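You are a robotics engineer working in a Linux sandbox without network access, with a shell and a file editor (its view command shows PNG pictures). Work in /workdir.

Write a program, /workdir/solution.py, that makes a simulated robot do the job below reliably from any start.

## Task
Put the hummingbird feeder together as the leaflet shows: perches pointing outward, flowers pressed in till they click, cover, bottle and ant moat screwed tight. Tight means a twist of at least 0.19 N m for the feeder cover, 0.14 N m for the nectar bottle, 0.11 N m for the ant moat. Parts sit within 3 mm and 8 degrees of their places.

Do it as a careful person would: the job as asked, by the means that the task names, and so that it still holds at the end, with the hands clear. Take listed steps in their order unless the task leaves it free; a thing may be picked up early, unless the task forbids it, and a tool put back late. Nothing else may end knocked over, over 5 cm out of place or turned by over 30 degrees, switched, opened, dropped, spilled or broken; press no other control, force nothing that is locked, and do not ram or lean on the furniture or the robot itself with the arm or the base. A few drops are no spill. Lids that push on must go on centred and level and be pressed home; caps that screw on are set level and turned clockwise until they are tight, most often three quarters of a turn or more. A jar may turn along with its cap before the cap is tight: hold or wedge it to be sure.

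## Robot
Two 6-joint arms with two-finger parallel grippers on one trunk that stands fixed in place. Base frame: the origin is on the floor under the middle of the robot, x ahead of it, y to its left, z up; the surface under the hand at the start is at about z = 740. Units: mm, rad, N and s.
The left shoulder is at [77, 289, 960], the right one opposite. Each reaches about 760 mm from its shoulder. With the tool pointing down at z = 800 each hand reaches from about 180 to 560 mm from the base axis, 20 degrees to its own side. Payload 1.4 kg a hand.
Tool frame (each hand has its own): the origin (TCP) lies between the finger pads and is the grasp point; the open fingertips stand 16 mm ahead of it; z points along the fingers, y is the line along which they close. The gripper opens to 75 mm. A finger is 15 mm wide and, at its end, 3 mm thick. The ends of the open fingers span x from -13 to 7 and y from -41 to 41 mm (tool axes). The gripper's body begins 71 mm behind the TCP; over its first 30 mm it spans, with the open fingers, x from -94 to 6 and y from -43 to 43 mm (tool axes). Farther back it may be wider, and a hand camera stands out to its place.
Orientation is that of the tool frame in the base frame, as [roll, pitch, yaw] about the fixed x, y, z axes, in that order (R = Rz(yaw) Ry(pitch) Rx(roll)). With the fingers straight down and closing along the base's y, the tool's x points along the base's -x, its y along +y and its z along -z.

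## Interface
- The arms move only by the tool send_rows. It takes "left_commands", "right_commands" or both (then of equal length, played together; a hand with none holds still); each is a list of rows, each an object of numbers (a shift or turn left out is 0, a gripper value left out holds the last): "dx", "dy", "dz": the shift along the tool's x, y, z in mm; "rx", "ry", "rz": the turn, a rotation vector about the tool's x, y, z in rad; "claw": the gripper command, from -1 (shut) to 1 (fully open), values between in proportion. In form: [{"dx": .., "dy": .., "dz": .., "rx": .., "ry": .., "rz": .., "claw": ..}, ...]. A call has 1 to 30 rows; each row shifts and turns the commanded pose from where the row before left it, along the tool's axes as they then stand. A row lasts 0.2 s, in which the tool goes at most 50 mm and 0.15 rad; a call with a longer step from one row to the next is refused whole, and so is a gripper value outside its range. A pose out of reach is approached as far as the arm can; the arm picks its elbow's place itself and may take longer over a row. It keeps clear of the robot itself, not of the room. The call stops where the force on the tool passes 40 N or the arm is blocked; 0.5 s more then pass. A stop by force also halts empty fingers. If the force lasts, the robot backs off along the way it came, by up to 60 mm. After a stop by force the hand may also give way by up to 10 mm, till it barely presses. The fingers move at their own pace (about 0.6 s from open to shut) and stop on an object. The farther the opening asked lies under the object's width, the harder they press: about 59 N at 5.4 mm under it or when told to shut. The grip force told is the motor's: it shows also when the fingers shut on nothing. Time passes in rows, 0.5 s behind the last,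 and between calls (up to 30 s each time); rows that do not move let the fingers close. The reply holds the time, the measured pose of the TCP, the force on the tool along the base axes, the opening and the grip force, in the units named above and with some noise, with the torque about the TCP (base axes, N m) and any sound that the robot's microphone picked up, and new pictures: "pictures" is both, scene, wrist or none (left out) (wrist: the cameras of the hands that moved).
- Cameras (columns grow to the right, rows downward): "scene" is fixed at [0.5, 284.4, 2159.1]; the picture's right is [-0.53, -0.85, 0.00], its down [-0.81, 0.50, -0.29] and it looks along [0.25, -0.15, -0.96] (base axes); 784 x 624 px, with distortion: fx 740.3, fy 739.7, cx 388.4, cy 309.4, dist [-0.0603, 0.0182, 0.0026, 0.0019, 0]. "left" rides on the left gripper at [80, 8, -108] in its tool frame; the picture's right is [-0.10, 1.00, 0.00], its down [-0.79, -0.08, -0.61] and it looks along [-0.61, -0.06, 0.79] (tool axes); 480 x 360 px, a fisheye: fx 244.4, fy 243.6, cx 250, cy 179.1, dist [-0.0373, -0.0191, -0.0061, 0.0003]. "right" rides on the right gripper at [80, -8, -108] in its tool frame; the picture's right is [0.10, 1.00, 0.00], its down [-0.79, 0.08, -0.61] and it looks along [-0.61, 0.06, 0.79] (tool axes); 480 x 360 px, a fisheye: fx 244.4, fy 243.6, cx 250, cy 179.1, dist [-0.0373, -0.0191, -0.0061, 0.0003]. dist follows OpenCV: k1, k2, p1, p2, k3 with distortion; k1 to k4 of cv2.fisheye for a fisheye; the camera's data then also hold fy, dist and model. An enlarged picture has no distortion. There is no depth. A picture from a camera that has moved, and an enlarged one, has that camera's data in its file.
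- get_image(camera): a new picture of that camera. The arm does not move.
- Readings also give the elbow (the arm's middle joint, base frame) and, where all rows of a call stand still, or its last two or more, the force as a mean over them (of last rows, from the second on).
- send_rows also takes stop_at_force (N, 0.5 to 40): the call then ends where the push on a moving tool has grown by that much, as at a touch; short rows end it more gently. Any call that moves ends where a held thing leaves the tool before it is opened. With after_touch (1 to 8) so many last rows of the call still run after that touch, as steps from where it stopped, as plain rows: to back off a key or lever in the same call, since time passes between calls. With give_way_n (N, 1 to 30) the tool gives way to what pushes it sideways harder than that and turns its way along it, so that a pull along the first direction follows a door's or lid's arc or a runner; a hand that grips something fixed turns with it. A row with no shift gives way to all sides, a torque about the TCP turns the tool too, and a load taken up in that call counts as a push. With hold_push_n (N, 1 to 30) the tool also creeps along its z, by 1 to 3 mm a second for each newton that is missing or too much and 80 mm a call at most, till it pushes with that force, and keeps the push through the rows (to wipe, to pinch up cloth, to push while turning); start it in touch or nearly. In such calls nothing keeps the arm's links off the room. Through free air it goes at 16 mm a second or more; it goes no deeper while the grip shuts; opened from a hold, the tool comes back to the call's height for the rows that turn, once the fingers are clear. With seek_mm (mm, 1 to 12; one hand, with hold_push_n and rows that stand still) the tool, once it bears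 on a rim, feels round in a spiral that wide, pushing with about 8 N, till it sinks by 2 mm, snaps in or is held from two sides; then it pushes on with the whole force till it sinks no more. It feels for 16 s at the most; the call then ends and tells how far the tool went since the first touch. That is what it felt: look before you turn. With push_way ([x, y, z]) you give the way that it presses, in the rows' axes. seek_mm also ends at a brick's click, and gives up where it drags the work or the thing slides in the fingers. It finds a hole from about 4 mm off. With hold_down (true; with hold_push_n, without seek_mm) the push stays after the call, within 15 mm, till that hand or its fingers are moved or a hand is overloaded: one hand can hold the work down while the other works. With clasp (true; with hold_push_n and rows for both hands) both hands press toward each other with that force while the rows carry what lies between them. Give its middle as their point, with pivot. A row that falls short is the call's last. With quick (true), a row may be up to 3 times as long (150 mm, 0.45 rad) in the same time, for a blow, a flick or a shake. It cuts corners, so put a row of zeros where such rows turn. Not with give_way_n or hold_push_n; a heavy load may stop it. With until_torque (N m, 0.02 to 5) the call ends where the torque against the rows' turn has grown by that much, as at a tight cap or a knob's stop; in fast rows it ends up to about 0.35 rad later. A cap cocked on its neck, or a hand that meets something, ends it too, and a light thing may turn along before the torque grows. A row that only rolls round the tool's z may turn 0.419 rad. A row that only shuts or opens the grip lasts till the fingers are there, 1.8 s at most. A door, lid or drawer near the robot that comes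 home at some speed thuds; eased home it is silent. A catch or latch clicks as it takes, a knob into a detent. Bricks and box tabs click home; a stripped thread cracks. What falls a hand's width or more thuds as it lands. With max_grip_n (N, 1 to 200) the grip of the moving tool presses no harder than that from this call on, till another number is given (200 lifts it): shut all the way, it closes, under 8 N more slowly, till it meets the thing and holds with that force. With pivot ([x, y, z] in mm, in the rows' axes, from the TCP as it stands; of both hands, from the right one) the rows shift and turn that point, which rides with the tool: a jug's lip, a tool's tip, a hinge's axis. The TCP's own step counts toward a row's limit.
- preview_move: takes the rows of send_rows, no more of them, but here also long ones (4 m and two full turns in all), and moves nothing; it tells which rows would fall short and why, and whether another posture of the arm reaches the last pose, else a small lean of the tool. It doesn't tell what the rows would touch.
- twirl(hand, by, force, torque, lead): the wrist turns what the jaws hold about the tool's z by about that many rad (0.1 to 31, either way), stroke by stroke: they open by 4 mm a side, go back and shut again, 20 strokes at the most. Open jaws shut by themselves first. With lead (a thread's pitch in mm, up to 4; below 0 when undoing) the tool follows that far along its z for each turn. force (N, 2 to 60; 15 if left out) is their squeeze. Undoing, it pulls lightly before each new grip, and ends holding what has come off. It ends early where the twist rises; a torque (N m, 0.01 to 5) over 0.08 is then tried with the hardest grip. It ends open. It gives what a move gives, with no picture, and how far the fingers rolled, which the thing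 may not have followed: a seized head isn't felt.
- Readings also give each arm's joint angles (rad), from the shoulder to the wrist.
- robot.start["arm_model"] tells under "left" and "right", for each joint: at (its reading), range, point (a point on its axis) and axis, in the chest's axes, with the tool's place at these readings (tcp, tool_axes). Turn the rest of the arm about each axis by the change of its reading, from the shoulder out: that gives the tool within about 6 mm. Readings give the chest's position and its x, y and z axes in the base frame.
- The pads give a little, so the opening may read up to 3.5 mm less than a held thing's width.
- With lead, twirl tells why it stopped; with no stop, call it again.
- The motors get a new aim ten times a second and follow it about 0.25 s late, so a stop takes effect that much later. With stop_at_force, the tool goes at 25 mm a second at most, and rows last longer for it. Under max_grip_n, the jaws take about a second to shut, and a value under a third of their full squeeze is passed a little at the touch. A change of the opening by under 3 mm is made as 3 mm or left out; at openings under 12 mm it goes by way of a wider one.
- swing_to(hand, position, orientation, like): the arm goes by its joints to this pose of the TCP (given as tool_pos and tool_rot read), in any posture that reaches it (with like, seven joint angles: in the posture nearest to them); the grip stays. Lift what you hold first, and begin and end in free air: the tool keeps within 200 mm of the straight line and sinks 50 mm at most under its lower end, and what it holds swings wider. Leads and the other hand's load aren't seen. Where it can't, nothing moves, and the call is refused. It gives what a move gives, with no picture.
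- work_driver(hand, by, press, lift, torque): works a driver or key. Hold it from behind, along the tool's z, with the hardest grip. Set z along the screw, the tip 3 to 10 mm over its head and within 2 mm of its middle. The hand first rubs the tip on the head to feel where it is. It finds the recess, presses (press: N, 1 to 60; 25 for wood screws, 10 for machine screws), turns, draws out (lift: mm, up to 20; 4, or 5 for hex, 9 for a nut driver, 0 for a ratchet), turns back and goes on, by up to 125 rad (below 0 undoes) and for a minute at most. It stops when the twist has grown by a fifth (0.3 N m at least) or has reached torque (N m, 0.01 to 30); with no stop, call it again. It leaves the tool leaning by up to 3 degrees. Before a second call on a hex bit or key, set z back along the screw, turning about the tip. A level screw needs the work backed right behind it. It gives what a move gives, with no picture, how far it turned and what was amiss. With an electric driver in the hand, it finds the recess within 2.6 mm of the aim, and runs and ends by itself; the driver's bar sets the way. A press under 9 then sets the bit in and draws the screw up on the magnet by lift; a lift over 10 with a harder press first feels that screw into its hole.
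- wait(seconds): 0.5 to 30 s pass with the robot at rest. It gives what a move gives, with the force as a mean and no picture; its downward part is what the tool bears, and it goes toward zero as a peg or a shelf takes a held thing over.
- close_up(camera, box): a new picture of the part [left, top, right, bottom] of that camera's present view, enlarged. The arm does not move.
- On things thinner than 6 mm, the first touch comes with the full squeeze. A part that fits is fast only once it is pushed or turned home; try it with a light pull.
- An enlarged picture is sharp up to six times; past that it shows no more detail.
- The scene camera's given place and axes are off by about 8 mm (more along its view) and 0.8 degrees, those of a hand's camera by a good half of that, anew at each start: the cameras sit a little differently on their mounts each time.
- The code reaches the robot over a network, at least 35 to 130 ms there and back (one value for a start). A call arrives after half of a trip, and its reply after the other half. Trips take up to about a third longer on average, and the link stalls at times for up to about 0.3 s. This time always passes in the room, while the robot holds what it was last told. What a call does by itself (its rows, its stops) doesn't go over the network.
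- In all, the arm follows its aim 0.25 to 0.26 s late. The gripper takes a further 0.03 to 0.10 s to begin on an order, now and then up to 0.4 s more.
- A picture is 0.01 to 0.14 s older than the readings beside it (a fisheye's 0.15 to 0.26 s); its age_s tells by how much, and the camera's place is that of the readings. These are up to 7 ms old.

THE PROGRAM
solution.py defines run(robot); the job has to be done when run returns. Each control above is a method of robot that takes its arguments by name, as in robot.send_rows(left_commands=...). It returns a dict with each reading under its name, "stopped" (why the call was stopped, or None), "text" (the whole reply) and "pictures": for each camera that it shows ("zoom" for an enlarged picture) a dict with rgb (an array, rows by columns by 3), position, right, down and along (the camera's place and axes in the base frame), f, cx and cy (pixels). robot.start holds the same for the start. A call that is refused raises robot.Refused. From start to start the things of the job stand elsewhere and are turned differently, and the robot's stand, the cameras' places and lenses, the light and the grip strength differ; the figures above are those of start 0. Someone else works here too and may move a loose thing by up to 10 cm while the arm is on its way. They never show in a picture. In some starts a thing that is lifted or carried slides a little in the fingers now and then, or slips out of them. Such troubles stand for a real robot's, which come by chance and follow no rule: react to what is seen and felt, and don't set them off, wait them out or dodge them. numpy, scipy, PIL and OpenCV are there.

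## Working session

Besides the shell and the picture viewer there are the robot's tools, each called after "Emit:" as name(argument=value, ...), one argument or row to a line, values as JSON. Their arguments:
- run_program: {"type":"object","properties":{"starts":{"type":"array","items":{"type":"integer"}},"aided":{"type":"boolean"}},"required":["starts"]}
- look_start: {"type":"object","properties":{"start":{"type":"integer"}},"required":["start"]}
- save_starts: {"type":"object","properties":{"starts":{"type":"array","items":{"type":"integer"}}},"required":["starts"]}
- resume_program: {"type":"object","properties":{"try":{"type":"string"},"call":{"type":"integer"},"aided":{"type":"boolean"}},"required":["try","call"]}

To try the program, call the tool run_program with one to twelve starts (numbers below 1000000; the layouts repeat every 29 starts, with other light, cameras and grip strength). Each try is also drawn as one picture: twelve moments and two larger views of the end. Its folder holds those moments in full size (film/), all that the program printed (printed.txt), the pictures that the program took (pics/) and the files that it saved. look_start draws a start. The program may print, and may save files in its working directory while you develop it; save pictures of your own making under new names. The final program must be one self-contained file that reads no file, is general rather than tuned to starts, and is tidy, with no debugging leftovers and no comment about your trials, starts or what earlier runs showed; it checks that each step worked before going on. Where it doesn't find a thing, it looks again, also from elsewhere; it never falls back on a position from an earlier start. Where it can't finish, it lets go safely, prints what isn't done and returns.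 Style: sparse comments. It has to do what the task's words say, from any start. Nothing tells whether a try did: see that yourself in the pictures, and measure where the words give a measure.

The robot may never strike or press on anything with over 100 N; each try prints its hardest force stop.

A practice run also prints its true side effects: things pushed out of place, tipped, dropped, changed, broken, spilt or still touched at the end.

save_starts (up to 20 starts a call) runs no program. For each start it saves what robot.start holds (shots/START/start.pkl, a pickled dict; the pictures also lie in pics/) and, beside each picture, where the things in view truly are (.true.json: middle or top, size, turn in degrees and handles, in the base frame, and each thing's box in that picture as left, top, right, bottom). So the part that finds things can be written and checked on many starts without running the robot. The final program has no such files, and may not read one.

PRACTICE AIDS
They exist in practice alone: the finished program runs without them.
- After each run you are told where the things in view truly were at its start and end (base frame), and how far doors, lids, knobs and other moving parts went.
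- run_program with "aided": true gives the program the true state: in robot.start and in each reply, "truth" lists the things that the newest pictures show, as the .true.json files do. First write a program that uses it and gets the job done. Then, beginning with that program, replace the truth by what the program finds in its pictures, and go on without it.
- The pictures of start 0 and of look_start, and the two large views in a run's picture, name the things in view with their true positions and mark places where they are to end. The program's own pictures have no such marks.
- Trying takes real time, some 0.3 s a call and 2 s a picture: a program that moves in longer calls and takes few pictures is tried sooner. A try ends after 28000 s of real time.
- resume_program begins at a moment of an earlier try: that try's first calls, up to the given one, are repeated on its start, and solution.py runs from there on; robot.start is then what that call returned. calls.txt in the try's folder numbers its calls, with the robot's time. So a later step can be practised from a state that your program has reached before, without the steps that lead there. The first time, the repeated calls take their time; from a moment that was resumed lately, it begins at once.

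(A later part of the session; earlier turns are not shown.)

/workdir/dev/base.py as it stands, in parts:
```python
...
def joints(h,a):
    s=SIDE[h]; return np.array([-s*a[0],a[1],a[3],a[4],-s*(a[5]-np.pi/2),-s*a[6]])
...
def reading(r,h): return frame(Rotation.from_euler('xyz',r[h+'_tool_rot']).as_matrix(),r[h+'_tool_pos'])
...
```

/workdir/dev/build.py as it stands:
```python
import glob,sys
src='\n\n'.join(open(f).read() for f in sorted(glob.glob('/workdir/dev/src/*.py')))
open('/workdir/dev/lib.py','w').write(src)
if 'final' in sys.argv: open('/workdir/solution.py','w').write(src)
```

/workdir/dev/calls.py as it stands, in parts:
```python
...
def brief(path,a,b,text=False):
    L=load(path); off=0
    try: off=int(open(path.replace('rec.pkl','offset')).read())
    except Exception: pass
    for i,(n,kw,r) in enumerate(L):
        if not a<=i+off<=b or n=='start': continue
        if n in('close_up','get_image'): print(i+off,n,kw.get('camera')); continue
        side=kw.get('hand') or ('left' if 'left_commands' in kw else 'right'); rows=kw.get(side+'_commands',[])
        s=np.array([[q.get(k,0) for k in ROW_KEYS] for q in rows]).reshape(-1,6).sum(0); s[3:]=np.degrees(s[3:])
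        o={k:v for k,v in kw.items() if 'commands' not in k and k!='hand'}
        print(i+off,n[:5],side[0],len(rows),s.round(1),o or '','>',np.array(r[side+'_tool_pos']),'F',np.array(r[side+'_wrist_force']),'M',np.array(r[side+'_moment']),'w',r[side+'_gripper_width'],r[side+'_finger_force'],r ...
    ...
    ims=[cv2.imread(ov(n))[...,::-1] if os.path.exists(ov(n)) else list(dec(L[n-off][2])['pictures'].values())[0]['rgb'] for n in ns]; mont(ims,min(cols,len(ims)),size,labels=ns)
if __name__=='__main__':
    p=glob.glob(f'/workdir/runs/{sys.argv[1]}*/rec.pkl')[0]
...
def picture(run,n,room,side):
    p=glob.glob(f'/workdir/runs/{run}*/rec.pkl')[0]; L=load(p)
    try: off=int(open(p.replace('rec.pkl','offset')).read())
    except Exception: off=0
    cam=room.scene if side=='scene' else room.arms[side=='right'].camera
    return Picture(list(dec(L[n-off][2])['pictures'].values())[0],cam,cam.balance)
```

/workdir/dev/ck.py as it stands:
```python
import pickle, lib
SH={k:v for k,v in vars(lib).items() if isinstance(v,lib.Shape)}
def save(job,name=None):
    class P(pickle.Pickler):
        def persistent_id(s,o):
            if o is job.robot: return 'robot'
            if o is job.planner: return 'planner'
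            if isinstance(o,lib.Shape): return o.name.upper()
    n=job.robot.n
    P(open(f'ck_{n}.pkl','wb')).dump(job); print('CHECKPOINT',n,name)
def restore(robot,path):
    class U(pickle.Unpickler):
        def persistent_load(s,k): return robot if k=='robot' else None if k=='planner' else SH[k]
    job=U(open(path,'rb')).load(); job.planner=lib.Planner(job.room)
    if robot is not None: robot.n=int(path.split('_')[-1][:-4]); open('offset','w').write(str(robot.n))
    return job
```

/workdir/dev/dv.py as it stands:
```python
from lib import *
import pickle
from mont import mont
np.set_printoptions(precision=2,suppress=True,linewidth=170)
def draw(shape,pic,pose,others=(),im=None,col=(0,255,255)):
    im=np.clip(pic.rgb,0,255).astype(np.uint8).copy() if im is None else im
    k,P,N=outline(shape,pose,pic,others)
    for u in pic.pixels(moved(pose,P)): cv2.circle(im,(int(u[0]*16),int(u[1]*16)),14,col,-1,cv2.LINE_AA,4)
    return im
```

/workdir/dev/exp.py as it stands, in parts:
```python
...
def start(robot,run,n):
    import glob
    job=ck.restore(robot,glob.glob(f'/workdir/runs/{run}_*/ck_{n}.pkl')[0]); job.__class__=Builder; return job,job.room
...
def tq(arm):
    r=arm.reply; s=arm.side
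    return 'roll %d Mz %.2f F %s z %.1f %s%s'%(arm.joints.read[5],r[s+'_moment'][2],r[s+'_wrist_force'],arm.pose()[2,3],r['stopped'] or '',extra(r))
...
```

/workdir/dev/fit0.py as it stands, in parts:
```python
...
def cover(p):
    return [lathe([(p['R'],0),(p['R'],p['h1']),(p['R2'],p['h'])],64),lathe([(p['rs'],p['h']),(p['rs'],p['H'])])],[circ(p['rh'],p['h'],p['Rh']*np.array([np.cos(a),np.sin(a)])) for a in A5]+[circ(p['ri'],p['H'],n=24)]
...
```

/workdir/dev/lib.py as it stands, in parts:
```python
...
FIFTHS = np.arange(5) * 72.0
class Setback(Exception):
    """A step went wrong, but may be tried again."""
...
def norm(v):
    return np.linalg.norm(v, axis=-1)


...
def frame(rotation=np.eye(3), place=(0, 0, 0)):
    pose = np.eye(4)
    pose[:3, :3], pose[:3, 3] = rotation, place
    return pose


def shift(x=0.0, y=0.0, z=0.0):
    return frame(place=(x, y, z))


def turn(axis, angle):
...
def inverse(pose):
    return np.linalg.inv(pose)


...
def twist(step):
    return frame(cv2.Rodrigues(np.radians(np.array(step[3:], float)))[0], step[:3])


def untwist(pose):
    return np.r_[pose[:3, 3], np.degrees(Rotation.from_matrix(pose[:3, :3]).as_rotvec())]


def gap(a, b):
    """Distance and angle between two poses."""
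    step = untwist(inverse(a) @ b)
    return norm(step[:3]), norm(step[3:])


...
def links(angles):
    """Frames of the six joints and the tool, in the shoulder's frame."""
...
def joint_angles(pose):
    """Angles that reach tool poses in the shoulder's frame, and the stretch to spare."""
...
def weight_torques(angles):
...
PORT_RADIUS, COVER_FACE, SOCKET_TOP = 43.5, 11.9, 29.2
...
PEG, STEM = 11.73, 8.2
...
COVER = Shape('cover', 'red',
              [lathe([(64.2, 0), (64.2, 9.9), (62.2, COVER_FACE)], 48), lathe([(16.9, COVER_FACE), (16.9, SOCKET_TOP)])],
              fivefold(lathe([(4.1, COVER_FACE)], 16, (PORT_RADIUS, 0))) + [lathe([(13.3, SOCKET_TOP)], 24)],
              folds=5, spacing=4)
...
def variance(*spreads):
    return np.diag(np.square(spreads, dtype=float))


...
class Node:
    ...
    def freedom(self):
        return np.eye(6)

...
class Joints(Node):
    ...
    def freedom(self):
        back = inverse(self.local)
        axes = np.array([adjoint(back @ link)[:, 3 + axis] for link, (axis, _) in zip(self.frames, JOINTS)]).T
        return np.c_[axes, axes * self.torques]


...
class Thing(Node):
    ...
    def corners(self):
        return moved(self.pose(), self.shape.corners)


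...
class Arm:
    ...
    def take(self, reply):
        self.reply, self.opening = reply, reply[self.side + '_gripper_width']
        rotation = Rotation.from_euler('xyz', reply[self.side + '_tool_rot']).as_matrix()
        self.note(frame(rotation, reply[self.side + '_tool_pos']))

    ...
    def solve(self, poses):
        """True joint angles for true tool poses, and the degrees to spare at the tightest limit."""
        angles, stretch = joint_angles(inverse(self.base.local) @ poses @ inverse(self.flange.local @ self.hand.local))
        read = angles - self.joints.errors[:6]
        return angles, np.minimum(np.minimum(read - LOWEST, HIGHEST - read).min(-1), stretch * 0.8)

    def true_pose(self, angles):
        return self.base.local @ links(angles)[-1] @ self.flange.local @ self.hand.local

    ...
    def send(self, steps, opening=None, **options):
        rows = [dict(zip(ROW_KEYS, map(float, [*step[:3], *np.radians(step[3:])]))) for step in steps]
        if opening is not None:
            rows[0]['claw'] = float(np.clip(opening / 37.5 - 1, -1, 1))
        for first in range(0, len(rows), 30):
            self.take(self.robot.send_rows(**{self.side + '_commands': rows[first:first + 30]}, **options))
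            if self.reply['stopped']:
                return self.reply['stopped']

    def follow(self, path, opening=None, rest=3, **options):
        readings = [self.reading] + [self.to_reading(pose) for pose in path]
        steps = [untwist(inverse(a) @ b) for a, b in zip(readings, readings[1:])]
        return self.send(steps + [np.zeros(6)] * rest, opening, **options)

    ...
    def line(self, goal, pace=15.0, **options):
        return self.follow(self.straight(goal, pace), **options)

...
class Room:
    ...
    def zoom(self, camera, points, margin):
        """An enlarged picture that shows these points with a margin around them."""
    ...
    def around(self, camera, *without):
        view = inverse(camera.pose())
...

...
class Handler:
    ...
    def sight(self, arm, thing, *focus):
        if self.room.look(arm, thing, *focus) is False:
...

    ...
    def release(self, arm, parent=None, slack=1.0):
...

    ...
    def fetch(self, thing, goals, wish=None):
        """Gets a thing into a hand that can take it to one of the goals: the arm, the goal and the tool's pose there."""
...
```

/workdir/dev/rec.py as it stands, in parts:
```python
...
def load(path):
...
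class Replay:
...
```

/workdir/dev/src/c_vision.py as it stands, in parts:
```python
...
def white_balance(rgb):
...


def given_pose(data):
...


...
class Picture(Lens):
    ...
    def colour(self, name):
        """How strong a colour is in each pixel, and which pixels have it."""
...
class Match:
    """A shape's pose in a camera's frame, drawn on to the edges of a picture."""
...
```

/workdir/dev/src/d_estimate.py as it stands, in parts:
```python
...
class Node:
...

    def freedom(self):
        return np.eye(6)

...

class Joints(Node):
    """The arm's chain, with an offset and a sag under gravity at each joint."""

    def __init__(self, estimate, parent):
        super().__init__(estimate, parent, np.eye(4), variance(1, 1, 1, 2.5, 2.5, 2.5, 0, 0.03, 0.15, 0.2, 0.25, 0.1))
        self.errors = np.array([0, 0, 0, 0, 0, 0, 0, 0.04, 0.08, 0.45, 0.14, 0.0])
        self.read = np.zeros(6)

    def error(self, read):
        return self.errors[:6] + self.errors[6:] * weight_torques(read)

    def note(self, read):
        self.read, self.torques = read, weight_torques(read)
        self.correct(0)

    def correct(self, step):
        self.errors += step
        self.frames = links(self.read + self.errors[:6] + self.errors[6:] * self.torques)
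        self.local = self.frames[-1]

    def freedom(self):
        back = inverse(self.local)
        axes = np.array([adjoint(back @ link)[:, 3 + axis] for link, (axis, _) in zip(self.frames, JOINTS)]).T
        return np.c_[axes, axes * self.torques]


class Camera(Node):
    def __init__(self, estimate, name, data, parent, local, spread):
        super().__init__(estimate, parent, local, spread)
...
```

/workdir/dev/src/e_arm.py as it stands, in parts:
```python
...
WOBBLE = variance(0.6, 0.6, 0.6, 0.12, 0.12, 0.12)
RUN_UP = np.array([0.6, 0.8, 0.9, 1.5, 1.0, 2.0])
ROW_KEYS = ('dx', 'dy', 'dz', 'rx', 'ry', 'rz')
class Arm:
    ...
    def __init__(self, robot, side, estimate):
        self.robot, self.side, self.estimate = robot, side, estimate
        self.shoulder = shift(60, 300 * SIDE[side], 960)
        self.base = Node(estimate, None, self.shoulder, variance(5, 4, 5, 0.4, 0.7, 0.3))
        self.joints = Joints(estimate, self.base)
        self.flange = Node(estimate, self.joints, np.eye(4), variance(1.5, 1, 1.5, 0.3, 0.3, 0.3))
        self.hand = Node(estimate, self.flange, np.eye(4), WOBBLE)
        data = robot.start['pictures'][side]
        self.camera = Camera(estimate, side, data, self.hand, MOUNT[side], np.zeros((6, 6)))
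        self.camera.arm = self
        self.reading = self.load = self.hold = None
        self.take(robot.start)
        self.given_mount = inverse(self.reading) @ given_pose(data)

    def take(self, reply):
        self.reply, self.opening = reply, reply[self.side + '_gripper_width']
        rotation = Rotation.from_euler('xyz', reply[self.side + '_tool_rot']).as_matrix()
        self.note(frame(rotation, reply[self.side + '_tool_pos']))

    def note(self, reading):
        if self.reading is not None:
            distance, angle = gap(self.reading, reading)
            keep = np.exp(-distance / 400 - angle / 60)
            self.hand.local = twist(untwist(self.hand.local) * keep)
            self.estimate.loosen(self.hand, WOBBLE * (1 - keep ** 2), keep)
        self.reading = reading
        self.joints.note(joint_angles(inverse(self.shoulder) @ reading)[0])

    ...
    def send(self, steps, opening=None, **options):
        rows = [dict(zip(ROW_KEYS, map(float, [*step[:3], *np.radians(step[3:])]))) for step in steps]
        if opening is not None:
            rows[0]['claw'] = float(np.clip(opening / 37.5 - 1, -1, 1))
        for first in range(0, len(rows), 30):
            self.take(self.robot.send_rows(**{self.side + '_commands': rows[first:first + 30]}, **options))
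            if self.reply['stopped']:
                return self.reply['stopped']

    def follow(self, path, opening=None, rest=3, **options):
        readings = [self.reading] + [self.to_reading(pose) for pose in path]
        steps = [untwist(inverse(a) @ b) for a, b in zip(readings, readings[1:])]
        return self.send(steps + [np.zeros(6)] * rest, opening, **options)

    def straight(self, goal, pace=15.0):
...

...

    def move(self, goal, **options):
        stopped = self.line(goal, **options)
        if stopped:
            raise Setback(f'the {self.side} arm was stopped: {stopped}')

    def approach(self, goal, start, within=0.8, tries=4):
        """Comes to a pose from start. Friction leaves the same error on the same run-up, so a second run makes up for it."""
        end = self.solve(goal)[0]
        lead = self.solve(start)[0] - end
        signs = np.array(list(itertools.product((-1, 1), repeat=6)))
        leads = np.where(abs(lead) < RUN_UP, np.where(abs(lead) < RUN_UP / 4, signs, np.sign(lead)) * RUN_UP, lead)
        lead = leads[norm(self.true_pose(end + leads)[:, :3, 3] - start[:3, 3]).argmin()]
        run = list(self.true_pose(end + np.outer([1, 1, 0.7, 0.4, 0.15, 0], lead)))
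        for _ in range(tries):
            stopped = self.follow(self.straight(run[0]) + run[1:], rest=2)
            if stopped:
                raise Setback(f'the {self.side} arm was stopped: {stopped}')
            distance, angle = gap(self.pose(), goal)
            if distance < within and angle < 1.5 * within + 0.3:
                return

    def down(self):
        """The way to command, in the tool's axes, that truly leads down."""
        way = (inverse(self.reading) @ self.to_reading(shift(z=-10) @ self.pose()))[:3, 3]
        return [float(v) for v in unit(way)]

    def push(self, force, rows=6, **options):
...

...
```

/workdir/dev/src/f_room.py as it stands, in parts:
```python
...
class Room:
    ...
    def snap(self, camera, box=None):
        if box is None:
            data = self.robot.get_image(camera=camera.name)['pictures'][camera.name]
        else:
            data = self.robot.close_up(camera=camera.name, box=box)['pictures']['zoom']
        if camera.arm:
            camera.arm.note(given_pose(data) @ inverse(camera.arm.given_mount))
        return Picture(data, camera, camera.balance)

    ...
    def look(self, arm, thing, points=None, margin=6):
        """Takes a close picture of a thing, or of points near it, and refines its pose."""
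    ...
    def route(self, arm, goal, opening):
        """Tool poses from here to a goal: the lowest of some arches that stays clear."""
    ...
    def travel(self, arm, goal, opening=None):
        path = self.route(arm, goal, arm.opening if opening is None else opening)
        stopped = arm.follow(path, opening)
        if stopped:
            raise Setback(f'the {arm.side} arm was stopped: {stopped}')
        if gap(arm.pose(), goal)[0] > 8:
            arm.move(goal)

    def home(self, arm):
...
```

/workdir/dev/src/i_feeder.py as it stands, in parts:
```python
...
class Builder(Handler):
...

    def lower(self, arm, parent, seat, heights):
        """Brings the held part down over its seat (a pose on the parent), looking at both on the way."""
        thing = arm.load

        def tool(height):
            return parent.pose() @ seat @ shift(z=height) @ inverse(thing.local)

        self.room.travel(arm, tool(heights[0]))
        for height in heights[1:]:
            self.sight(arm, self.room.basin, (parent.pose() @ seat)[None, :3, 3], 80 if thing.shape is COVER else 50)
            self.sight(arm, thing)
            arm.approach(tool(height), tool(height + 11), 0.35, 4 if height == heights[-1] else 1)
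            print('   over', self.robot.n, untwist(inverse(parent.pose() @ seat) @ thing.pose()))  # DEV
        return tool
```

```bash
cd /workdir/dev && python calls.py 030 p 300 338 345 359 366; python calls.py 030 342 363 | grep -v "close_up" | sed -e 's/M \[[^]]*\]//; s/push_way[^]]*\]//; s/  */ /g' | awk 'NR<4||NR>10' | cut -c1-420
```

```text
342 send_ l 2 [0. 0. 0. 0. 0. 0.] {'hold_push_n': 8, ', 'seek_mm': 4} > [ 290.7 -138.5 806.6] F [-1. 0.5 4. ] w 12.2 58.9 stopped in row 2 (left hand): it sank and bears again, or is held from two sides; the commanded pose is now the measured one the left tool went since the first touch: [-9.6, -6.1, -7.0] | stopped in row 2 (left hand): it sank and bears again, or is held from two sides; the commanded pose is now th
343 send_ l 6 [0. 0. 0. 0. 0. 0.] {'hold_push_n': 1, '} > [ 290.8 -138.4 806.9] F [0.8 0.5 3. ] w 12.2 59.0 
344 send_ l 4 [ 0.9 0.9 -13.9 0. 0. 0. ] > [ 290.7 -137. 815.9] F [ 0. -0.5 -3.1] w 12.2 59.1 
354 send_ l 8 [ 2.7 4.6 2. -0.3 0.8 0.7] > [ 292.9 -139. 817.9] F [ 1.3 -2. 1.6] w 12.5 58.8 
355 send_ l 8 [ 0.7 -0.7 1.9 -0. 0.2 -0. ] > [ 292.9 -138. 815.1] F [ 0.7 -0.3 1.8] w 12.5 58.6 
356 send_ l 2 [0. 0. 0. 0. 0. 0.] {'hold_push_n': 8, ', 'seek_mm': 4} > [ 293.5 -137.3 805.5] F [-0.5 0.4 3.1] w 12.5 59.3 stopped in row 2 (left hand): it sank and bears again, or is held from two sides; the commanded pose is now the measured one the left tool went since the first touch: [0.2, 0.0, -0.9] | heard: snap | stopped in row 2 (left hand): it sank and bears again, or is held from two sides; the commanded p
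357 send_ l 6 [0. 0. 0. 0. 0. 0.] {'hold_push_n': 1, '} > [ 293.5 -137.1 805.1] F [ 0.9 -0.8 4.3] w 12.5 58.8 
358 send_ l 4 [ 0.3 0.9 -14. 0. 0. 0. ] > [ 293. -133.7 810.4] F [-0.4 -0.6 -5.2] w 12.5 58.5 
360 send_ l 9 [-0.2 1.6 -6.8 -0.6 -0.7 0.1] > [ 291.3 -134.6 822.6] F [-1.9 6.4 -1.7] w 12.5 58.8 
361 send_ l 8 [ 3.4 2.8 5.5 -0.3 0.8 0.3] > [ 294.4 -136.4 816.2] F [ 1.3 -2.3 -1.3] w 12.5 59.2 
362 send_ l 8 [ 1.8 0.1 -1. 0.1 0.3 0.2] > [ 296.7 -135.2 818.8] F [-0.8 1.9 -0.3] w 12.5 58.8 
363 send_ l 2 [0. 0. 0. 0. 0. 0.] {'hold_push_n': 8, ', 'seek_mm': 4} > [ 300.3 -133. 803.8] F [-1.1 -1.5 8.2] w 12.5 59.0 the left tool went since the first touch: [1.5, 0.6, -1.3]
```

View /workdir/pics/m.png

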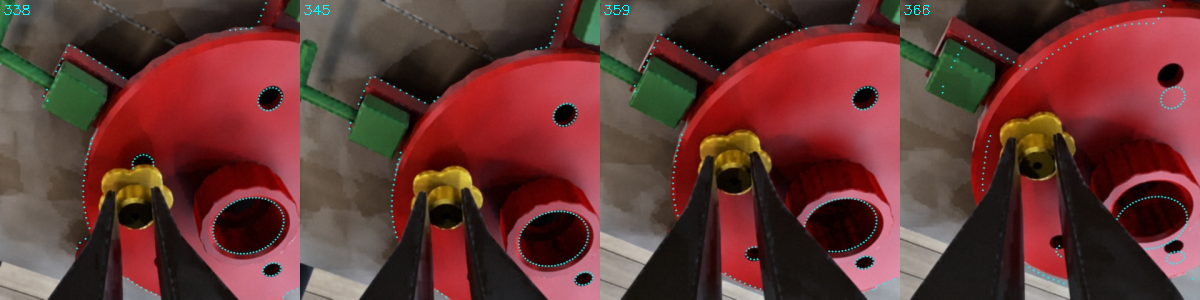

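```bash
cd /workdir/dev && cat > cur.py <<'E'
from exp import *
def main(robot):
    job,room=start(robot,'028',331)
    arm=room.arms[0]; thing=arm.load; basin,cover=room.basin,room.cover
    goal=shift(z=25)@arm.pose(); arm.line(goal); end=arm.solve(goal)[0]
    def measure():
        pic=room.zoom(arm.camera,cover.corners(),8)
        pose=inverse(arm.camera.pose())@cover.pose()
        m=Match(COVER,pic,pose,variance(4,4,4,2,2,2),room.around(arm.camera,cover),16)
        m=Match(COVER,pic,m.pose,variance(4,4,4,2,2,2),room.around(arm.camera,cover),6)
        seen=arm.camera.pose()@m.pose
        true=cover.pose()@inverse(seen)@arm.pose()
        return untwist(inverse(arm.pose())@true),m.score
    for j in range(6):
        for s in (1,-1,1,-1):
            d=np.zeros(6); d[j]=s*(2 if j<3 else 4)
            arm.follow(list(arm.true_pose(end+np.outer([.5,1,1,.6,.3,0],d))),rest=3)
            e,sc=measure(); print(j,s,e.round(2),round(sc,2),(arm.solve(arm.pose())[0]-end).round(2)[j])
        print('axis',arm.joints.freedom()[:,j].round(2))
E
```

```text
(no output)
```

Emit:
resume_program(
  try="028_start0",
  call=331,
)

```text
start 0: the program ran to its end; ended at 609 s after 49 calls; force stops 0; side effects: feeder flower3 is still touched; picture: runs/031_start0/film.png
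truly, at the start (base frame, mm): feeder basin middle [478.0, -58.0, 754.0], turned 28.0 degrees; perch middle [257.0, 315.0, 746.0], turned 84.0 degrees; perch middle [253.0, 96.0, 746.0], turned -163.0 degrees; perch middle [328.0, 168.0, 754.0], turned -70.0 degrees; perch middle [314.0, -17.0, 746.0], turned 77.0 degrees; perch middle [562.0, 385.0, 746.0], turned 41.0 degrees; feeder cover middle [332.0, -322.0, 756.0], turned 85.0 degrees; feeding flower middle [482.0, 348.0, 750.0], turned -105.0 degrees; feeding flower middle [545.0, 152.0, 750.0], turned 124.0 degrees; feeding flower middle [277.0, 367.0, 750.0], turned 63.0 degrees; feeding flower middle [244.0, -76.0, 750.0], turned 86.0 degrees; feeding flower middle [531.0, 212.0, 750.0], turned 172.0 degrees; nectar bottle middle [539.0, -229.0, 827.0], turned -28.0 degrees; ant moat middle [548.0, -431.0, 762.0], turned -108.0 degrees; drying board middle [400.0, 240.0, 750.0], turned -90.0 degrees; bottle block middle [563.0, -311.0, 755.0], turned -98.0 degrees
truly, at the end (base frame, mm): feeder basin middle [301.0, -161.0, 754.0], turned -42.0 degrees; perch middle [257.0, 315.0, 746.0], turned 84.0 degrees; perch middle [314.0, -67.0, 757.0], turned 85.0 degrees; perch middle [328.0, 168.0, 754.0], turned -70.0 degrees; perch middle [394.0, -138.0, 757.0], turned 12.0 degrees; perch middle [351.0, -236.0, 757.0], turned -59.0 degrees; feeder cover middle [305.0, -157.0, 776.0], turned 38.0 degrees; feeding flower middle [482.0, 348.0, 750.0], turned -105.0 degrees; feeding flower middle [545.0, 152.0, 750.0], turned 124.0 degrees; feeding flower middle [301.0, -116.0, 812.0], turned -142.0 degrees; feeding flower middle [247.0, 5.0, 750.0], turned 95.0 degrees; feeding flower middle [531.0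, 212.0, 750.0], turned 172.0 degrees; nectar bottle middle [539.0, -229.0, 827.0], turned -28.0 degrees; ant moat middle [548.0, -431.0, 762.0], turned -108.0 degrees; bottle block middle [563.0, -311.0, 755.0], turned -98.0 degrees; drying board middle [400.0, 240.0, 750.0], turned -90.0 degrees
cpu 5 calls 380 None
```

```bash
cd /workdir/dev && ./lg
```

```text
0 1 [-0.94 0.93 0.78 0.08 -0.08 0.05] 0.96 0.26
0 -1 [-3.49 0.96 0.97 0.13 -0.04 0.41] 0.97 -0.24
0 1 [-0.67 0.8 0.71 0.16 0.03 0.1 ] 0.96 0.1
0 -1 [-3.27 1.17 0.24 0.07 0.04 0.45] 0.97 -0.06
axis [ 8.38 0.45 -0.07 -0.01 0.02 -1. ]
1 1 [-3.33 0.94 1.31 0.11 0.12 0.47] 0.96 0.44
1 -1 [-2.3 0.9 0.26 0.04 0.04 0.3 ] 0.96 -0.57
1 1 [-2.55 0.71 1.09 0.19 0.07 0.29] 0.97 0.55
1 -1 [-2.71 1.3 -0.01 0.03 0.02 0.31] 0.97 -0.63
axis [ 0.43 -2.28 7.95 0.99 0.15 -0.01]
2 1 [-3.25 1.39 -0.06 -0.04 0.01 0.33] 0.97 -0.29
2 -1 [-3.07 0.91 1.02 0.18 -0.04 0.32] 0.97 1.04
2 1 [-2.76 0.94 0.78 0.18 -0.04 0.27] 0.96 -0.38
2 -1 [-2.96 0.97 0.68 0.15 -0.02 0.28] 0.96 -0.21
axis [ 0.76 -4.94 4.22 0.99 0.14 -0.01]
3 1 [-2.45 0.81 0.57 0.15 -0.07 0.17] 0.96 0.48
3 -1 [-3.24 0.98 1.31 0.13 -0.02 0.29] 0.97 -1.43
3 1 [-3.04 0.87 0.37 0.09 0.02 0.27] 0.97 1.38
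3 -1 [-1.45 1.33 0.33 0.09 -0.04 0.09] 0.96 -1.1
axis [ 0.61 -4.16 -0.11 0.99 0.15 -0.01]
4 1 [-2.42 1.57 0.34 0.03 -0.1 0.18] 0.97 0.45
4 -1 [-2.9 1.08 0.55 0.14 0.06 0.29] 0.97 -0.91
4 1 [-2.68 1.34 0.35 0.07 -0.1 0.18] 0.96 0.69
4 -1 [-2.15 1.24 0.12 0.05 0.07 0.17] 0.96 -0.81
axis [-2.87 -0.42 0.76 0.15 -0.99 0. ]
5 1 [-2.8 1.01 0.62 0.09 0.05 0.3 ] 0.96 0.31
5 -1 [-2.79 1.09 0.77 0.12 0.04 0.18] 0.97 -0.66
5 1 [-2.65 4.88 -2.57 -0.61 -0.15 0.28] 0.93 0.72
5 -1 [-3.11 0.82 0.81 0.13 -0.03 0.17] 0.96 -0.87
axis [ 0. 0.77 -0. 0. 0. 1. ]
```

```bash
cd /workdir/dev && python - <<'E'
s=open('src/d_estimate.py').read()
a=s.index("class Joints"); b=s.index("    def freedom(self):\n        back")
s=s[:a]+'''class Joints(Node):
    """The arm's chain: each joint has an offset and sags under gravity, but the first trails by its play instead."""

    def __init__(self, estimate, parent):
        super().__init__(estimate, parent, np.eye(4), variance(1, 1, 1, 2.5, 2.5, 2.5, 0.05, 0.03, 0.15, 0.2, 0.25, 0.1))
        self.errors = np.array([0, 0, 0, 0, 0, 0, 0.15, 0.04, 0.08, 0.45, 0.14, 0.0])
        self.read, self.trail = np.zeros(6), 0.0

    def loads(self, read):
        return np.r_[self.trail, weight_torques(read)[1:]]

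    def error(self, read):
        return self.errors[:6] + self.errors[6:] * self.loads(read)

    def swing(self, angles):
        for step in np.diff(angles):
            self.trail = np.clip(self.trail - step / 0.35, -1, 1)

    def note(self, read):
        self.read, self.torques = read, self.loads(read)
        self.correct(0)

    def correct(self, step):
        self.errors += step
        self.frames = links(self.read + self.errors[:6] + self.errors[6:] * self.torques)
        self.local = self.frames[-1]

'''+s[b:]
open('src/d_estimate.py','w').write(s)
s=open('src/e_arm.py').read()
s=s.replace("RUN_UP = np.array([0.6,","RUN_UP = np.array([0.95,")
s=s.replace("keep = np.exp(-distance / 400 - angle / 60)","keep = np.exp(-distance / 400 - angle / 60 - stirred)")
s=s.replace("def note(self, reading):","def note(self, reading, stirred=0.0):")
s=s.replace("self.note(frame(rotation, reply[self.side + '_tool_pos']))","self.note(frame(rotation, reply[self.side + '_tool_pos']), 0.15)")
s=s.replace("""        readings = [self.reading] + [self.to""","""        self.joints.swing(self.solve(np.array([self.pose(), *path]))[0][:, 0])
        readings = [self.reading] + [self.to""")
s=s.replace("""                return self.reply['stopped']
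""","""                return self.reply['stopped']
            if 'short by' in self.reply['text'] and not options:
                return 'out of reach'
""")
a=s.index("    def approach("); b=s.index("    def down(")
s=s[:a]+'''    def approach(self, goal, start, within=0.8, tries=4, aim=None):
        """Comes to a pose from start; aim looks and renews the goal.

        Friction leaves the same error after the same run-up, so another run makes up for it.
        """
        end = self.solve(goal)[0]
        lead = self.solve(start)[0] - end
        signs = np.array(list(itertools.product((-1, 1), repeat=6)))
        leads = np.where(abs(lead) < RUN_UP, np.where(abs(lead) < RUN_UP / 4, signs, np.sign(lead)) * RUN_UP, lead)
        lead = leads[norm(self.true_pose(end + leads)[:, :3, 3] - start[:3, 3]).argmin()]
        miss = np.zeros(6)
        for count in range(tries):
            end = self.solve(goal @ twist(miss * 0.35 * (count > 1)))[0]
            run = list(self.true_pose(end + np.outer([1, 1, 0.7, 0.4, 0.15, 0], lead)))
            self.go(self.straight(run[0]) + run[1:], rest=2)
            goal = aim() if aim else goal
            miss = untwist(inverse(goal) @ self.pose())
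            if norm(goal[:3, :3] @ miss[:3] * (1, 1, 0.4)) < within * (1 + 0.15 * count) and norm(miss[3:]) < 1.5:
                return

'''+s[b:]
s=s.replace("""    def move(self, goal, **options):
        stopped = self.line(goal, **options)
        if stopped:
            raise Setback(f'the {self.side} arm was stopped: {stopped}')
""","""    def go(self, path, opening=None, **options):
        stopped = self.follow(path, opening, **options)
        if stopped:
            raise Setback(f'the {self.side} arm was stopped: {stopped}')
""")
open('src/e_arm.py','w').write(s)
s=open('src/f_room.py').read()
s=s.replace("""        path = self.route(arm, goal, arm.opening if opening is None else opening)
        stopped = arm.follow(path, opening)
        if stopped:
            raise Setback(f'the {arm.side} arm was stopped: {stopped}')
        if gap(arm.pose(), goal)[0] > 8:
            arm.move(goal)
""","""        arm.go(self.route(arm, goal, arm.opening if opening is None else opening), opening)
        if gap(arm.pose(), goal)[0] > 8:
            arm.go(arm.straight(goal))
""")
open('src/f_room.py','w').write(s)
s=open('src/i_feeder.py').read()
a=s.index("    def lower(")
s=s[:a]+'''    def offset(self, thing, parent, seat):
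        return untwist(inverse(parent.pose() @ seat) @ thing.pose())

    def line_up(self, arm, parent, seat, height, aside=(0, 0), within=0.45):
        """Brings the held part to a height over its seat (a pose on the parent), looking after each move."""
        thing = arm.load

        def tool():
            return parent.pose() @ seat @ shift(*aside, height) @ inverse(thing.local)

        def aim():
            self.sight(arm, self.room.basin, (parent.pose() @ seat)[None, :3, 3], 80 if thing.shape is COVER else 55)
            print('      over', self.robot.n, self.offset(thing, parent, seat))  # DEV
            return tool()

        self.sight(arm, thing)
        aim()
        arm.approach(tool(), shift(z=11) @ tool(), within, 7, aim)
'''
open('src/i_feeder.py','w').write(s)
s=open('ck.py').read()
s=s.replace("    if robot is not None:","""    for arm in job.room.arms:
        j=arm.joints
        if not hasattr(j,'trail'): j.trail=0.0; j.errors[6]=0.15; i=j.slot.start+6; j.estimate.cov[i,i]=0.05**2
    if robot is not None:""")
open('ck.py','w').write(s)
E
python build.py; cat > cur.py <<'E'
from exp import *
def main(robot):
    job,room=start(robot,'026',310)
    basin,cover=room.basin,room.cover
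    seats=[turn(Z,a)@shift(PORT_RADIUS,0,COVER_FACE) for a in FIFTHS]
    for thing in [room.things[i] for i in (11,12,13,14)]:
        arm,i,tool=job.fetch(thing,[(cover.pose()@s,0) for s in seats]); seats.pop(i); seat=inverse(cover.pose())@tool@thing.local
        def rel(): return job.offset(thing,cover,seat)
        def where(tag): print(tag,robot.n,rel()[:3],tq(arm))
        room.travel(arm,shift(z=STEM+22)@tool)
        for k in range(5):
            job.line_up(arm,cover,seat,STEM+3.2)
            arm.line(shift(z=STEM-5-rel()[2])@arm.pose(),2.0); where('== down')
            if rel()[2]<STEM-2.5: break
        else: return
        for f in (10,15,20,25,30):
            arm.push(f); where(f'push {f}')
            if 'heard' in arm.reply['text']: break
        arm.push(1); where('ease')
        job.release(arm,cover); thing.fitted=True
        arm.line(arm.pose()@shift(z=-40)); room.look(arm,thing); where('left'); ck.save(job,'in')
E
```

```text
(no output)
```

Emit:
resume_program(
  try="026_start0",
  call=310,
)

```text
start 0: the program ran to its end; ended at 694 s after 119 calls; force stops 0; side effects: none; picture: runs/032_start0/film.png
truly, at the start (base frame, mm): feeder basin middle [478.0, -58.0, 754.0], turned 28.0 degrees; perch middle [257.0, 315.0, 746.0], turned 84.0 degrees; perch middle [253.0, 96.0, 746.0], turned -163.0 degrees; perch middle [328.0, 168.0, 754.0], turned -70.0 degrees; perch middle [314.0, -17.0, 746.0], turned 77.0 degrees; perch middle [562.0, 385.0, 746.0], turned 41.0 degrees; feeder cover middle [332.0, -322.0, 756.0], turned 85.0 degrees; feeding flower middle [482.0, 348.0, 750.0], turned -105.0 degrees; feeding flower middle [545.0, 152.0, 750.0], turned 124.0 degrees; feeding flower middle [277.0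, 367.0, 750.0], turned 63.0 degrees; feeding flower middle [244.0, -76.0, 750.0], turned 86.0 degrees; feeding flower middle [531.0, 212.0, 750.0], turned 172.0 degrees; nectar bottle middle [539.0, -229.0, 827.0], turned -28.0 degrees; ant moat middle [548.0, -431.0, 762.0], turned -108.0 degrees; drying board middle [400.0, 240.0, 750.0], turned -90.0 degrees; bottle block middle [563.0, -311.0, 755.0], turned -98.0 degrees
truly, at the end (base frame, mm): feeder basin middle [302.0, -162.0, 754.0], turned -41.0 degrees; perch middle [257.0, 315.0, 746.0], turned 84.0 degrees; perch middle [314.0, -68.0, 757.0], turned 85.0 degrees; perch middle [328.0, 168.0, 754.0], turned -70.0 degrees; perch middle [394.0, -139.0, 757.0], turned 12.0 degrees; perch middle [352.0, -236.0, 757.0], turned -59.0 degrees; feeder cover middle [305.0, -158.0, 776.0], turned 39.0 degrees; feeding flower middle [346.0, -143.0, 776.0], turned -160.0 degrees; feeding flower middle [545.0, 152.0, 750.0], turned 124.0 degrees; feeding flower middle [263.0, -146.0, 776.0], turned 40.0 degrees; feeding flower middle [281.0, -195.0, 776.0], turned 101.0 degrees; nectar bottle middle [539.0, -229.0, 827.0], turned -28.0 degrees; ant moat middle [548.0, -431.0, 762.0], turned -108.0 degrees; bottle block middle [563.0, -311.0, 755.0], turned -98.0 degrees; drying board middle [400.0, 240.0, 750.0], turned -90.0 degrees
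cpu 17 calls 429 None
```

```bash
cd /workdir/dev && ./lg | grep -v "look.*True" | sed 's/roll [0-9-]* Mz [0-9.-]*//' | head -90 | cut -c1-130
```

```text
 plan flower [('left', 'main', 0, 0, ([ 302., -117., 794.]), (1))]
 at 316 [-0.35 -0.77 -0.02 -0.12 0. 0.04] [-0.8, -1.3, 1.6]
 gripped flower 12.2 13.6 59.3
 in hand [-0.85 0.52 0.21 0.07 -0.06 0.35]
 plan flower [('left', 'main', 0, 0, ([ 302., -116., 794.]), (1))]
 over 323 [-2.01 -4.14 35.72 -0.33 0.59 1.8 ]
 over 325 [ 3.05 -0.08 12.32 0.64 -0.4 0.29]
 over 327 [-0.42 -0.2 12.21 -0.02 0.3 0.08]
== down 328 [-0.62 2.59 3.85]  F [-0.6, 0.8, 1.3] z 797.9 
push 10 329 [ 1.22 1.89 -0.7 ]  F [-2.4, 3.0, 11.9] z 793.4 heard: snap
ease 330 [0.61 1.51 1.04]  F [-2.1, 3.5, 2.9] z 795.1 
left 333 [0.13 0.48 0.58]  F [0.3, 0.0, -2.7] z 828.8 
CHECKPOINT 333 in
 plan flower [('right', 'main', 0, 0, ([ 263., -148., 794.]), (1))]
 at 341 [ 0.53 -0.66 0.47 -0.18 0.18 -0.1 ] [-2.2, -3.3, 1.4]
 gripped flower 12.5 13.6 58.9
 in hand [-0.84 -0.63 0.31 -1.64 -0.24 -0.1 ]
 plan flower [('right', 'main', 0, 2, ([ 262., -148., 794.]), (1))]
 over 347 [ 0.08 -0.32 32.63 0.32 -0.36 0.73]
 over 349 [-1.95 0.38 13.32 0.24 0.99 0.22]
 over 351 [-0.79 0.19 12.1 0.26 0.11 -0.26]
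 over 353 [-0.45 -0.08 11.43 0.02 -0.16 0.05]
== down 354 [ 0.95 -0.15 3.58]  F [-1.3, -0.9, 2.4] z 797.1 
push 10 355 [1.34 0.28 1.35]  F [2.1, 1.1, 10.4] z 794.9 heard: snap
ease 356 [ 1.24 -0.06 1.86]  F [0.6, -0.2, 1.8] z 795.4 
left 359 [0.78 0.07 1.77]  F [1.7, 0.2, -3.0] z 833.2 
CHECKPOINT 359 in
 plan flower [('left', 'main', 20, 20, ([ 345., -137., 793.]), (0))]
 at 367 [-1.09 0.16 0.39 -0.08 -0. 0.11] [0.2, 0.3, 1.2]
 gripped flower 12.5 13.6 59.1
 in hand [ 0.27 -1.61 -0.34 -0.45 -0.64 -0.21]
 plan flower [('left', 'main', 20, 21, ([ 343., -140., 793.]), (0))]
 over 374 [ 3.45 0.13 30.05 0.31 0.31 -0.89]
 over 376 [-2.14 -4.27 11.99 -0.96 -0.55 1.03]
 over 378 [ 0.54 -0.01 10.98 0.08 0.02 -0.18]
 over 380 [ 0.19 -0.35 10.6 0. 0.01 -0.24]
== down 381 [1.68 0.01 5.61]  F [1.2, -0.7, 1.9] z 798.7 
push 10 382 [ 1.6 -0.37 -0.75]  F [1.4, -1.7, 13.1] z 792.3 heard: snap
ease 383 [ 1.09 -0.05 0.91]  F [-5.0, 8.9, 0.5] z 794.0 
left 386 [0.45 0.09 0.7 ]  F [3.3, -6.6, -1.3] z 825.7 
CHECKPOINT 386 in
 plan flower [('left', 'main', 19, 20, ([ 281., -189., 793.]), (0))]
 at 391 [-0.26 -0.61 -0.51 0.08 0.01 0.17] [-4.7, 0.8, 1.2]
 gripped flower 12.2 13.6 59.3
 in hand [-0.12 0.47 -0.92 1. -0.45 0.15]
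 plan flower [('left', 'main', 20, 20, ([ 281., -190., 794.]), (0))]
 over 398 [-4.57 1.93 31.54 0.59 0.4 0.33]
 over 400 [ 0.82 0.99 12.15 -0.37 0.2 -0.12]
 over 402 [-1.85 -0.32 8.37 -0.3 0.18 0.17]
 over 404 [ 0.77 -0.69 11.95 -0.15 -0.06 -0.1 ]
 over 406 [ 1.58 -0.63 13.37 -0.06 -0.12 0.14]
 over 408 [ 0.73 -0.61 11.06 0.04 -0.15 -0.32]
 over 410 [-0.56 1.2 11.33 0.03 0.32 0.22]
 over 412 [-0.71 -0.53 10.93 0.12 -0. -0.11]
== down 413 [-1.11 -2.78 7.89]  F [1.3, -1.5, 8.7] z 801.6 
 look 414 left flower None [ 0.45 -14.48] [ 278.8 -197.3 781.9] 0.2
 over 415 [ 0.01 -1.66 8.05 0.14 -0.1 -0.24]
 over 417 [ 0.02 2.29 8.37 -0.03 -0.02 0.39]
 over 419 [-0.4 -1.41 10.51 -0.04 -0.15 -0.08]
 over 421 [ 0.37 -0.62 10.56 -0.08 -0.09 -0.03]
 over 423 [ 0.51 0.12 11.47 -0.09 0.01 0.02]
== down 424 [-0.55 -1.42 4.56]  F [0.4, 0.9, 2.2] z 798.3 
push 10 425 [-1.02 -0.88 -0.76]  F [1.1, -1.7, 11.8] z 793.0 heard: snap
ease 426 [-0.35 -1.29 0.81]  F [-1.8, 2.4, 2.8] z 794.5 
 look 429 left flower False [ 0.33 -38.54] [ 279.6 -197.7 774.9] 0.2
left 429 [ 0.25 -1.24 0.37]  F [-0.5, -0.5, -2.2] z 826.8 
CHECKPOINT 429 in
```

```bash
cd /workdir/dev && cat > t2.py <<'E'
from calls import *
def series(run,a,b,side):
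    p=glob.glob(f'/workdir/runs/{run}*/rec.pkl')[0]; L=load(p); off=int(open(p.replace('rec.pkl','offset')).read())
    sh=shift(60,300*SIDE[side],960); C=None
    def rd(r): return frame(Rotation.from_euler('xyz',r[side+'_tool_rot']).as_matrix(),r[side+'_tool_pos'])
    prev=None
    for i in range(a,b+1):
        n,k,r=L[i-off]
        if n!='send_rows': 
            if side+'_tool_pos' in r and prev is not None: print(i,'look   ',(joint_angles(inverse(sh)@rd(r))[0]-prev).round(2))
            continue
        q=joint_angles(inverse(sh)@rd(r))[0]
        if prev is not None:
            c=P.copy()
            for row in k[side+'_commands']: s=np.array([row.get(x,0) for x in ROW_KEYS]); s[3:]=np.degrees(s[3:]); c=c@twist(s)
            print(i,'cmd',(joint_angles(inverse(sh)@c)[0]-prev).round(2),'got',(q-prev).round(2),(rd(r)[:3,3]-P[:3,3]).round(1))
        prev=q; P=rd(r)
if __name__=='__main__': series(sys.argv[1],int(sys.argv[2]),int(sys.argv[3]),sys.argv[4])
E
python t2.py 032 324 329 left; python t2.py 032 399 413 left; python calls.py 032 p 300 414 429
```

```text
326 cmd [-0.34 -0.3   0.79 -1.22 -0.21 -0.06] got [-0.28 -0.54  1.07 -1.52 -0.   -0.11] [-1.3 -3.  -0.1]
328 cmd [-0.02  0.66  0.87 -1.53  0.   -0.02] got [-0.    0.77  0.59 -1.25  0.02  0.11] [ 0.  -0.2 -8.7]
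329 cmd [0. 0. 0. 0. 0. 0.] got [-0.06  0.23  0.76 -0.91 -0.69 -0.01] [ 1.   1.4 -4.5]
401 cmd [-0.3  -0.17  0.48 -0.39 -0.53 -0.26] got [-0.23 -0.24  1.29 -1.1  -0.18 -0.42] [-2.3  0.4 -3.6]
403 cmd [-0.    0.17 -0.79  0.6  -0.18  0.18] got [-0.05  0.21 -1.15  0.74 -0.23  0.24] [ 1.2 -1.8  3.4]
405 cmd [-0.01 -0.08  0.23 -0.07 -0.09 -0.04] got [ 0.    0.23 -0.76  0.62 -0.1  -0.14] [ 0.4 -0.4  1.3]
407 cmd [-0.   -0.16  0.59 -0.33  0.02  0.09] got [-0.05 -0.12  0.78 -0.67  0.02  0.42] [-0.5  0.5 -2.4]
409 cmd [ 0.04 -0.12  0.17  0.    0.   -0.18] got [ 0.19 -0.14  0.19  0.29  0.07 -0.46] [0.4 2.2 0. ]
411 cmd [-0.08 -0.07  0.16 -0.28 -0.03  0.08] got [-0.25 -0.02  0.1  -0.28 -0.23  0.11] [-1.2 -1.3 -0.1]
413 cmd [-0.02  0.48  0.87 -1.35 -0.   -0.01] got [-0.1   0.36  0.15 -0.52 -0.05  0.02] [-0.5 -0.8 -3.6]
```

View /workdir/pics/m.png

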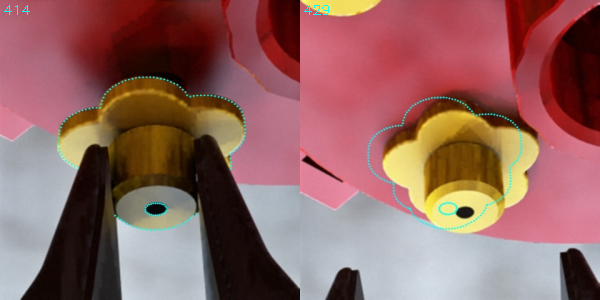

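```bash
cd /workdir/dev && cat > t1.py <<'E'
from exp import *
import cur,os,lib
os.chdir('/tmp')
rb=Replay('/workdir/runs/032_start0/rec.pkl')
class R:
    def __init__(s): s.n=0; s.start=rb.start; s.Refused=rb.Refused
    def __getattr__(s,name):
        f=getattr(rb,name)
        def call(**k):
            s.n+=1
            if s.n>330: raise SystemExit
            return f(**k)
        return call
r=R(); _note=Arm.note
def note(self,reading,*a):
    _note(self,reading,*a)
    if r.n>323: print('N',r.n,reading[:3,3].round(1),self.pose()[:3,3].round(1),round(self.joints.trail,2),self.joints.errors[6].round(2),untwist(self.hand.local).round(1))
Arm.note=note
cur.main(r)
E
OMP_NUM_THREADS=1 python t1.py | grep "^N\|over"
```

```text
      over 323 [-2.01 -4.14 35.72 -0.33  0.59  1.8 ]
N 324 [ 298.8 -128.9  816.3] [ 303.3 -110.9  806.9] 1.0 0.12 [-0.3  0.1 -0.1 -0.  -0.   0. ]
N 325 [ 301.4 -129.5  816.1] [ 305.8 -111.4  806.6] 1.0 0.12 [-0.3  0.1 -0.1 -0.  -0.   0. ]
      over 325 [ 3.05 -0.08 12.32  0.64 -0.4   0.29]
N 326 [ 297.5 -131.9  816.2] [ 302.8 -113.3  806.3] 1.0 0.13 [ 0.4 -0.1  0.1  0.  -0.  -0. ]
N 327 [ 300.2 -132.6  815.9] [ 305.5 -114.   805.9] 1.0 0.13 [ 0.4 -0.1  0.1  0.  -0.  -0. ]
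      over 327 [-0.42 -0.2  12.21 -0.02  0.3   0.08]
N 328 [ 297.5 -132.1  807.5] [ 302.9 -113.4  797.9] 1.0 0.13 [ 0.4 -0.1 -0.2  0.  -0.  -0. ]
N 329 [ 298.5 -130.7  803. ] [ 303.9 -112.   793.4] 1.0 0.13 [ 0.3 -0.1 -0.1  0.  -0.  -0. ]
N 330 [ 298.7 -131.3  804.8] [ 304.  -112.6  795.1] 1.0 0.13 [ 0.3 -0.  -0.1  0.  -0.  -0. ]
```

```bash
cd /workdir/dev && cat > t1.py <<'E'
from calls import *
for side in ('left','right'):
  A=[];B=[];M=[]
  for run in ('014_start0','026','032','031'):
    p=glob.glob(f'/workdir/runs/{run}*/rec.pkl')[0]; L=load(p); R=None
    for n,k,r in L:
        if side+'_tool_pos' in r: R=frame(Rotation.from_euler('xyz',r[side+'_tool_rot']).as_matrix(),r[side+'_tool_pos'])
        if n in('close_up','get_image') and k['camera']==side and R is not None:
            d=list(r['pictures'].values())[0]; A.append(R); B.append(given_pose(d))
  A=np.array(A);B=np.array(B); M=inverse(A)@B
  E=np.array([untwist(inverse(M[0])@m) for m in M]); print(side,len(A),'sd in cam frame',E.std(0).round(2))
  # fit: p_cam = R t + p + d
  X=np.concatenate([A[:,:3,:3],np.tile(np.eye(3),(len(A),1,1))],2).reshape(-1,6); y=(B[:,:3,3]-A[:,:3,3]).ravel()
  s=np.linalg.lstsq(X,y,rcond=None)[0]; res=(X@s-y).reshape(-1,3); print(s.round(2),'res',res.std(0).round(2),np.percentile(norm(res),[50,90,100]).round(2))
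  print(M[0].round(3)[:3]); print(E[::12].round(2))
print(r.keys(), {k:v for k,v in d.items() if k!='rgb'})
E
python t1.py
```

```text
left 91 sd in cam frame [0.79 0.47 0.55 0.09 0.07 0.08]
[  79.87    7.8  -107.69    0.81   -0.71    0.4 ] res [0.15 0.18 0.2 ] [0.25 0.41 1.23]
[[  -0.1    -0.79   -0.61   78.62]
 [   0.99   -0.08   -0.06    7.45]
 [   0.     -0.61    0.79 -108.06]]
[[ 0.    0.   -0.    0.   -0.    0.  ]
 [-0.62 -0.49 -0.68 -0.03  0.08 -0.09]
 [-0.89 -1.19 -0.99  0.11  0.04 -0.01]
 [ 1.34 -1.58 -1.02  0.14  0.13  0.03]
 [-0.25 -0.61  0.21  0.    0.18  0.01]
 [ 0.96 -0.63 -0.18  0.05  0.13  0.13]
 [ 1.38 -1.36 -1.22  0.18  0.14  0.04]
 [ 1.45 -1.42 -1.04  0.21  0.08 -0.02]]
right 31 sd in cam frame [0.43 0.31 0.35 0.09 0.06 0.04]
[  79.87   -8.02 -107.63    0.4     0.54    1.49] res [0.25 0.2  0.18] [0.3  0.46 0.95]
[[   0.1    -0.79   -0.61   79.66]
 [   0.99    0.08    0.06   -7.48]
 [   0.     -0.61    0.79 -109.13]]
[[-0.   -0.    0.   -0.   -0.   -0.  ]
 [-1.22  0.61  0.67  0.18  0.02 -0.09]
 [-0.47  0.36  0.05  0.22 -0.11 -0.01]]
dict_keys(['stopped', 'text', '2.29 times; it has an f, cx and cy of its own', 'pictures']) {'position': array([ 195. , -183.4,  950.4]), 'right': array([-0.43,  0.9 ,  0.03]), 'down': array([0.76, 0.34, 0.56]), 'along': array([ 0.49,  0.26, -0.83]), 'f': 1586.0, 'cx': 267.7, 'cy': 578.6, 'age_s': 0.242}
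```

```bash
cd /workdir/dev && python - <<'E'
s=open('src/f_room.py').read()
s=s.replace("""        if camera.arm:
            camera.arm.note(given_pose(data) @ inverse(camera.arm.given_mount))
""","")
open('src/f_room.py','w').write(s)
s=open('src/e_arm.py').read()
s=s.replace("        self.given_mount = inverse(self.reading) @ given_pose(data)\n","")
s=s.replace("""        self.note(frame(rotation, reply[self.side + '_tool_pos']), 0.15)

    def note(self, reading, stirred=0.0):
""","""        reading = frame(rotation, reply[self.side + '_tool_pos'])
""").replace("angle / 60 - stirred)","angle / 60 - 0.15)")
open('src/e_arm.py','w').write(s)
E
python build.py; cat > t1.py <<'E'
from exp import *
from calls import picture
job,room=start(None,'032',429)
def px(n,pts,side='left',run='032'):
    p=picture(run,n,room,side); print(n,[tuple(p.rgb[int(y*1.6),int(x*1.6)].round().astype(int)) for x,y in pts])
px(414,[(90,135),(150,110),(150,90),(150,150),(215,120),(50,60),(150,50),(150,225)])
px(429,[(110,160),(165,125),(220,150),(160,165),(150,200),(50,100),(190,105)])
import glob
for k in range(0,29,3):
    st=pickle.load(open(f'/workdir/shots/{k}/start.pkl','rb')); d=st['pictures']['scene']
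    p=Picture(d,None,white_balance(d['rgb'])); import json
    J=json.load(open(glob.glob(f'/workdir/shots/{k}/pics/*scene.true.json')[0])); J=J if isinstance(J,list) else J['things']
    b=[t for t in J if 'board' in t['name']][0]['box']; m=p.colour('wood')[1][b[1]:b[3],b[0]:b[2]]>0; c=p.rgb[b[1]:b[3],b[0]:b[2]][m]
    if len(c): print(k,np.median(c,0).round(),np.percentile((c[:,1]-c[:,2])/(c.max(1)+12),[50,95]).round(2),end='; ')
E
python t1.py | sed 's/np.int64//g'
```

```text
414 [((197), (180), (119)), ((101), (61), (5)), ((177), (127), (31)), ((107), (66), (3)), ((164), (143), (91)), ((172), (105), (123)), ((47), (5), (1)), ((180), (174), (130))]
429 [((237), (217), (123)), ((171), (123), (27)), ((217), (199), (124)), ((112), (66), (3)), ((246), (233), (137)), ((201), (90), (105)), ((110), (48), (43))]
0 [216. 198. 159.] [0.16 0.2 ]; 3 [162. 139. 102.] [0.21 0.23]; 6 [129. 111.  83.] [0.19 0.22]; 9 [199. 178. 141.] [0.16 0.2 ]; 12 [209. 186. 142.] [0.2  0.24]; 15 [219. 200. 161.] [0.17 0.23]; 18 [166. 138. 102.] [0.2  0.22]; 21 [167. 141. 100.] [0.21 0.25]; 24 [219. 194. 146.] [0.2  0.23]; 27 [197. 174. 138.] [0.17 0.2 ]; 
```

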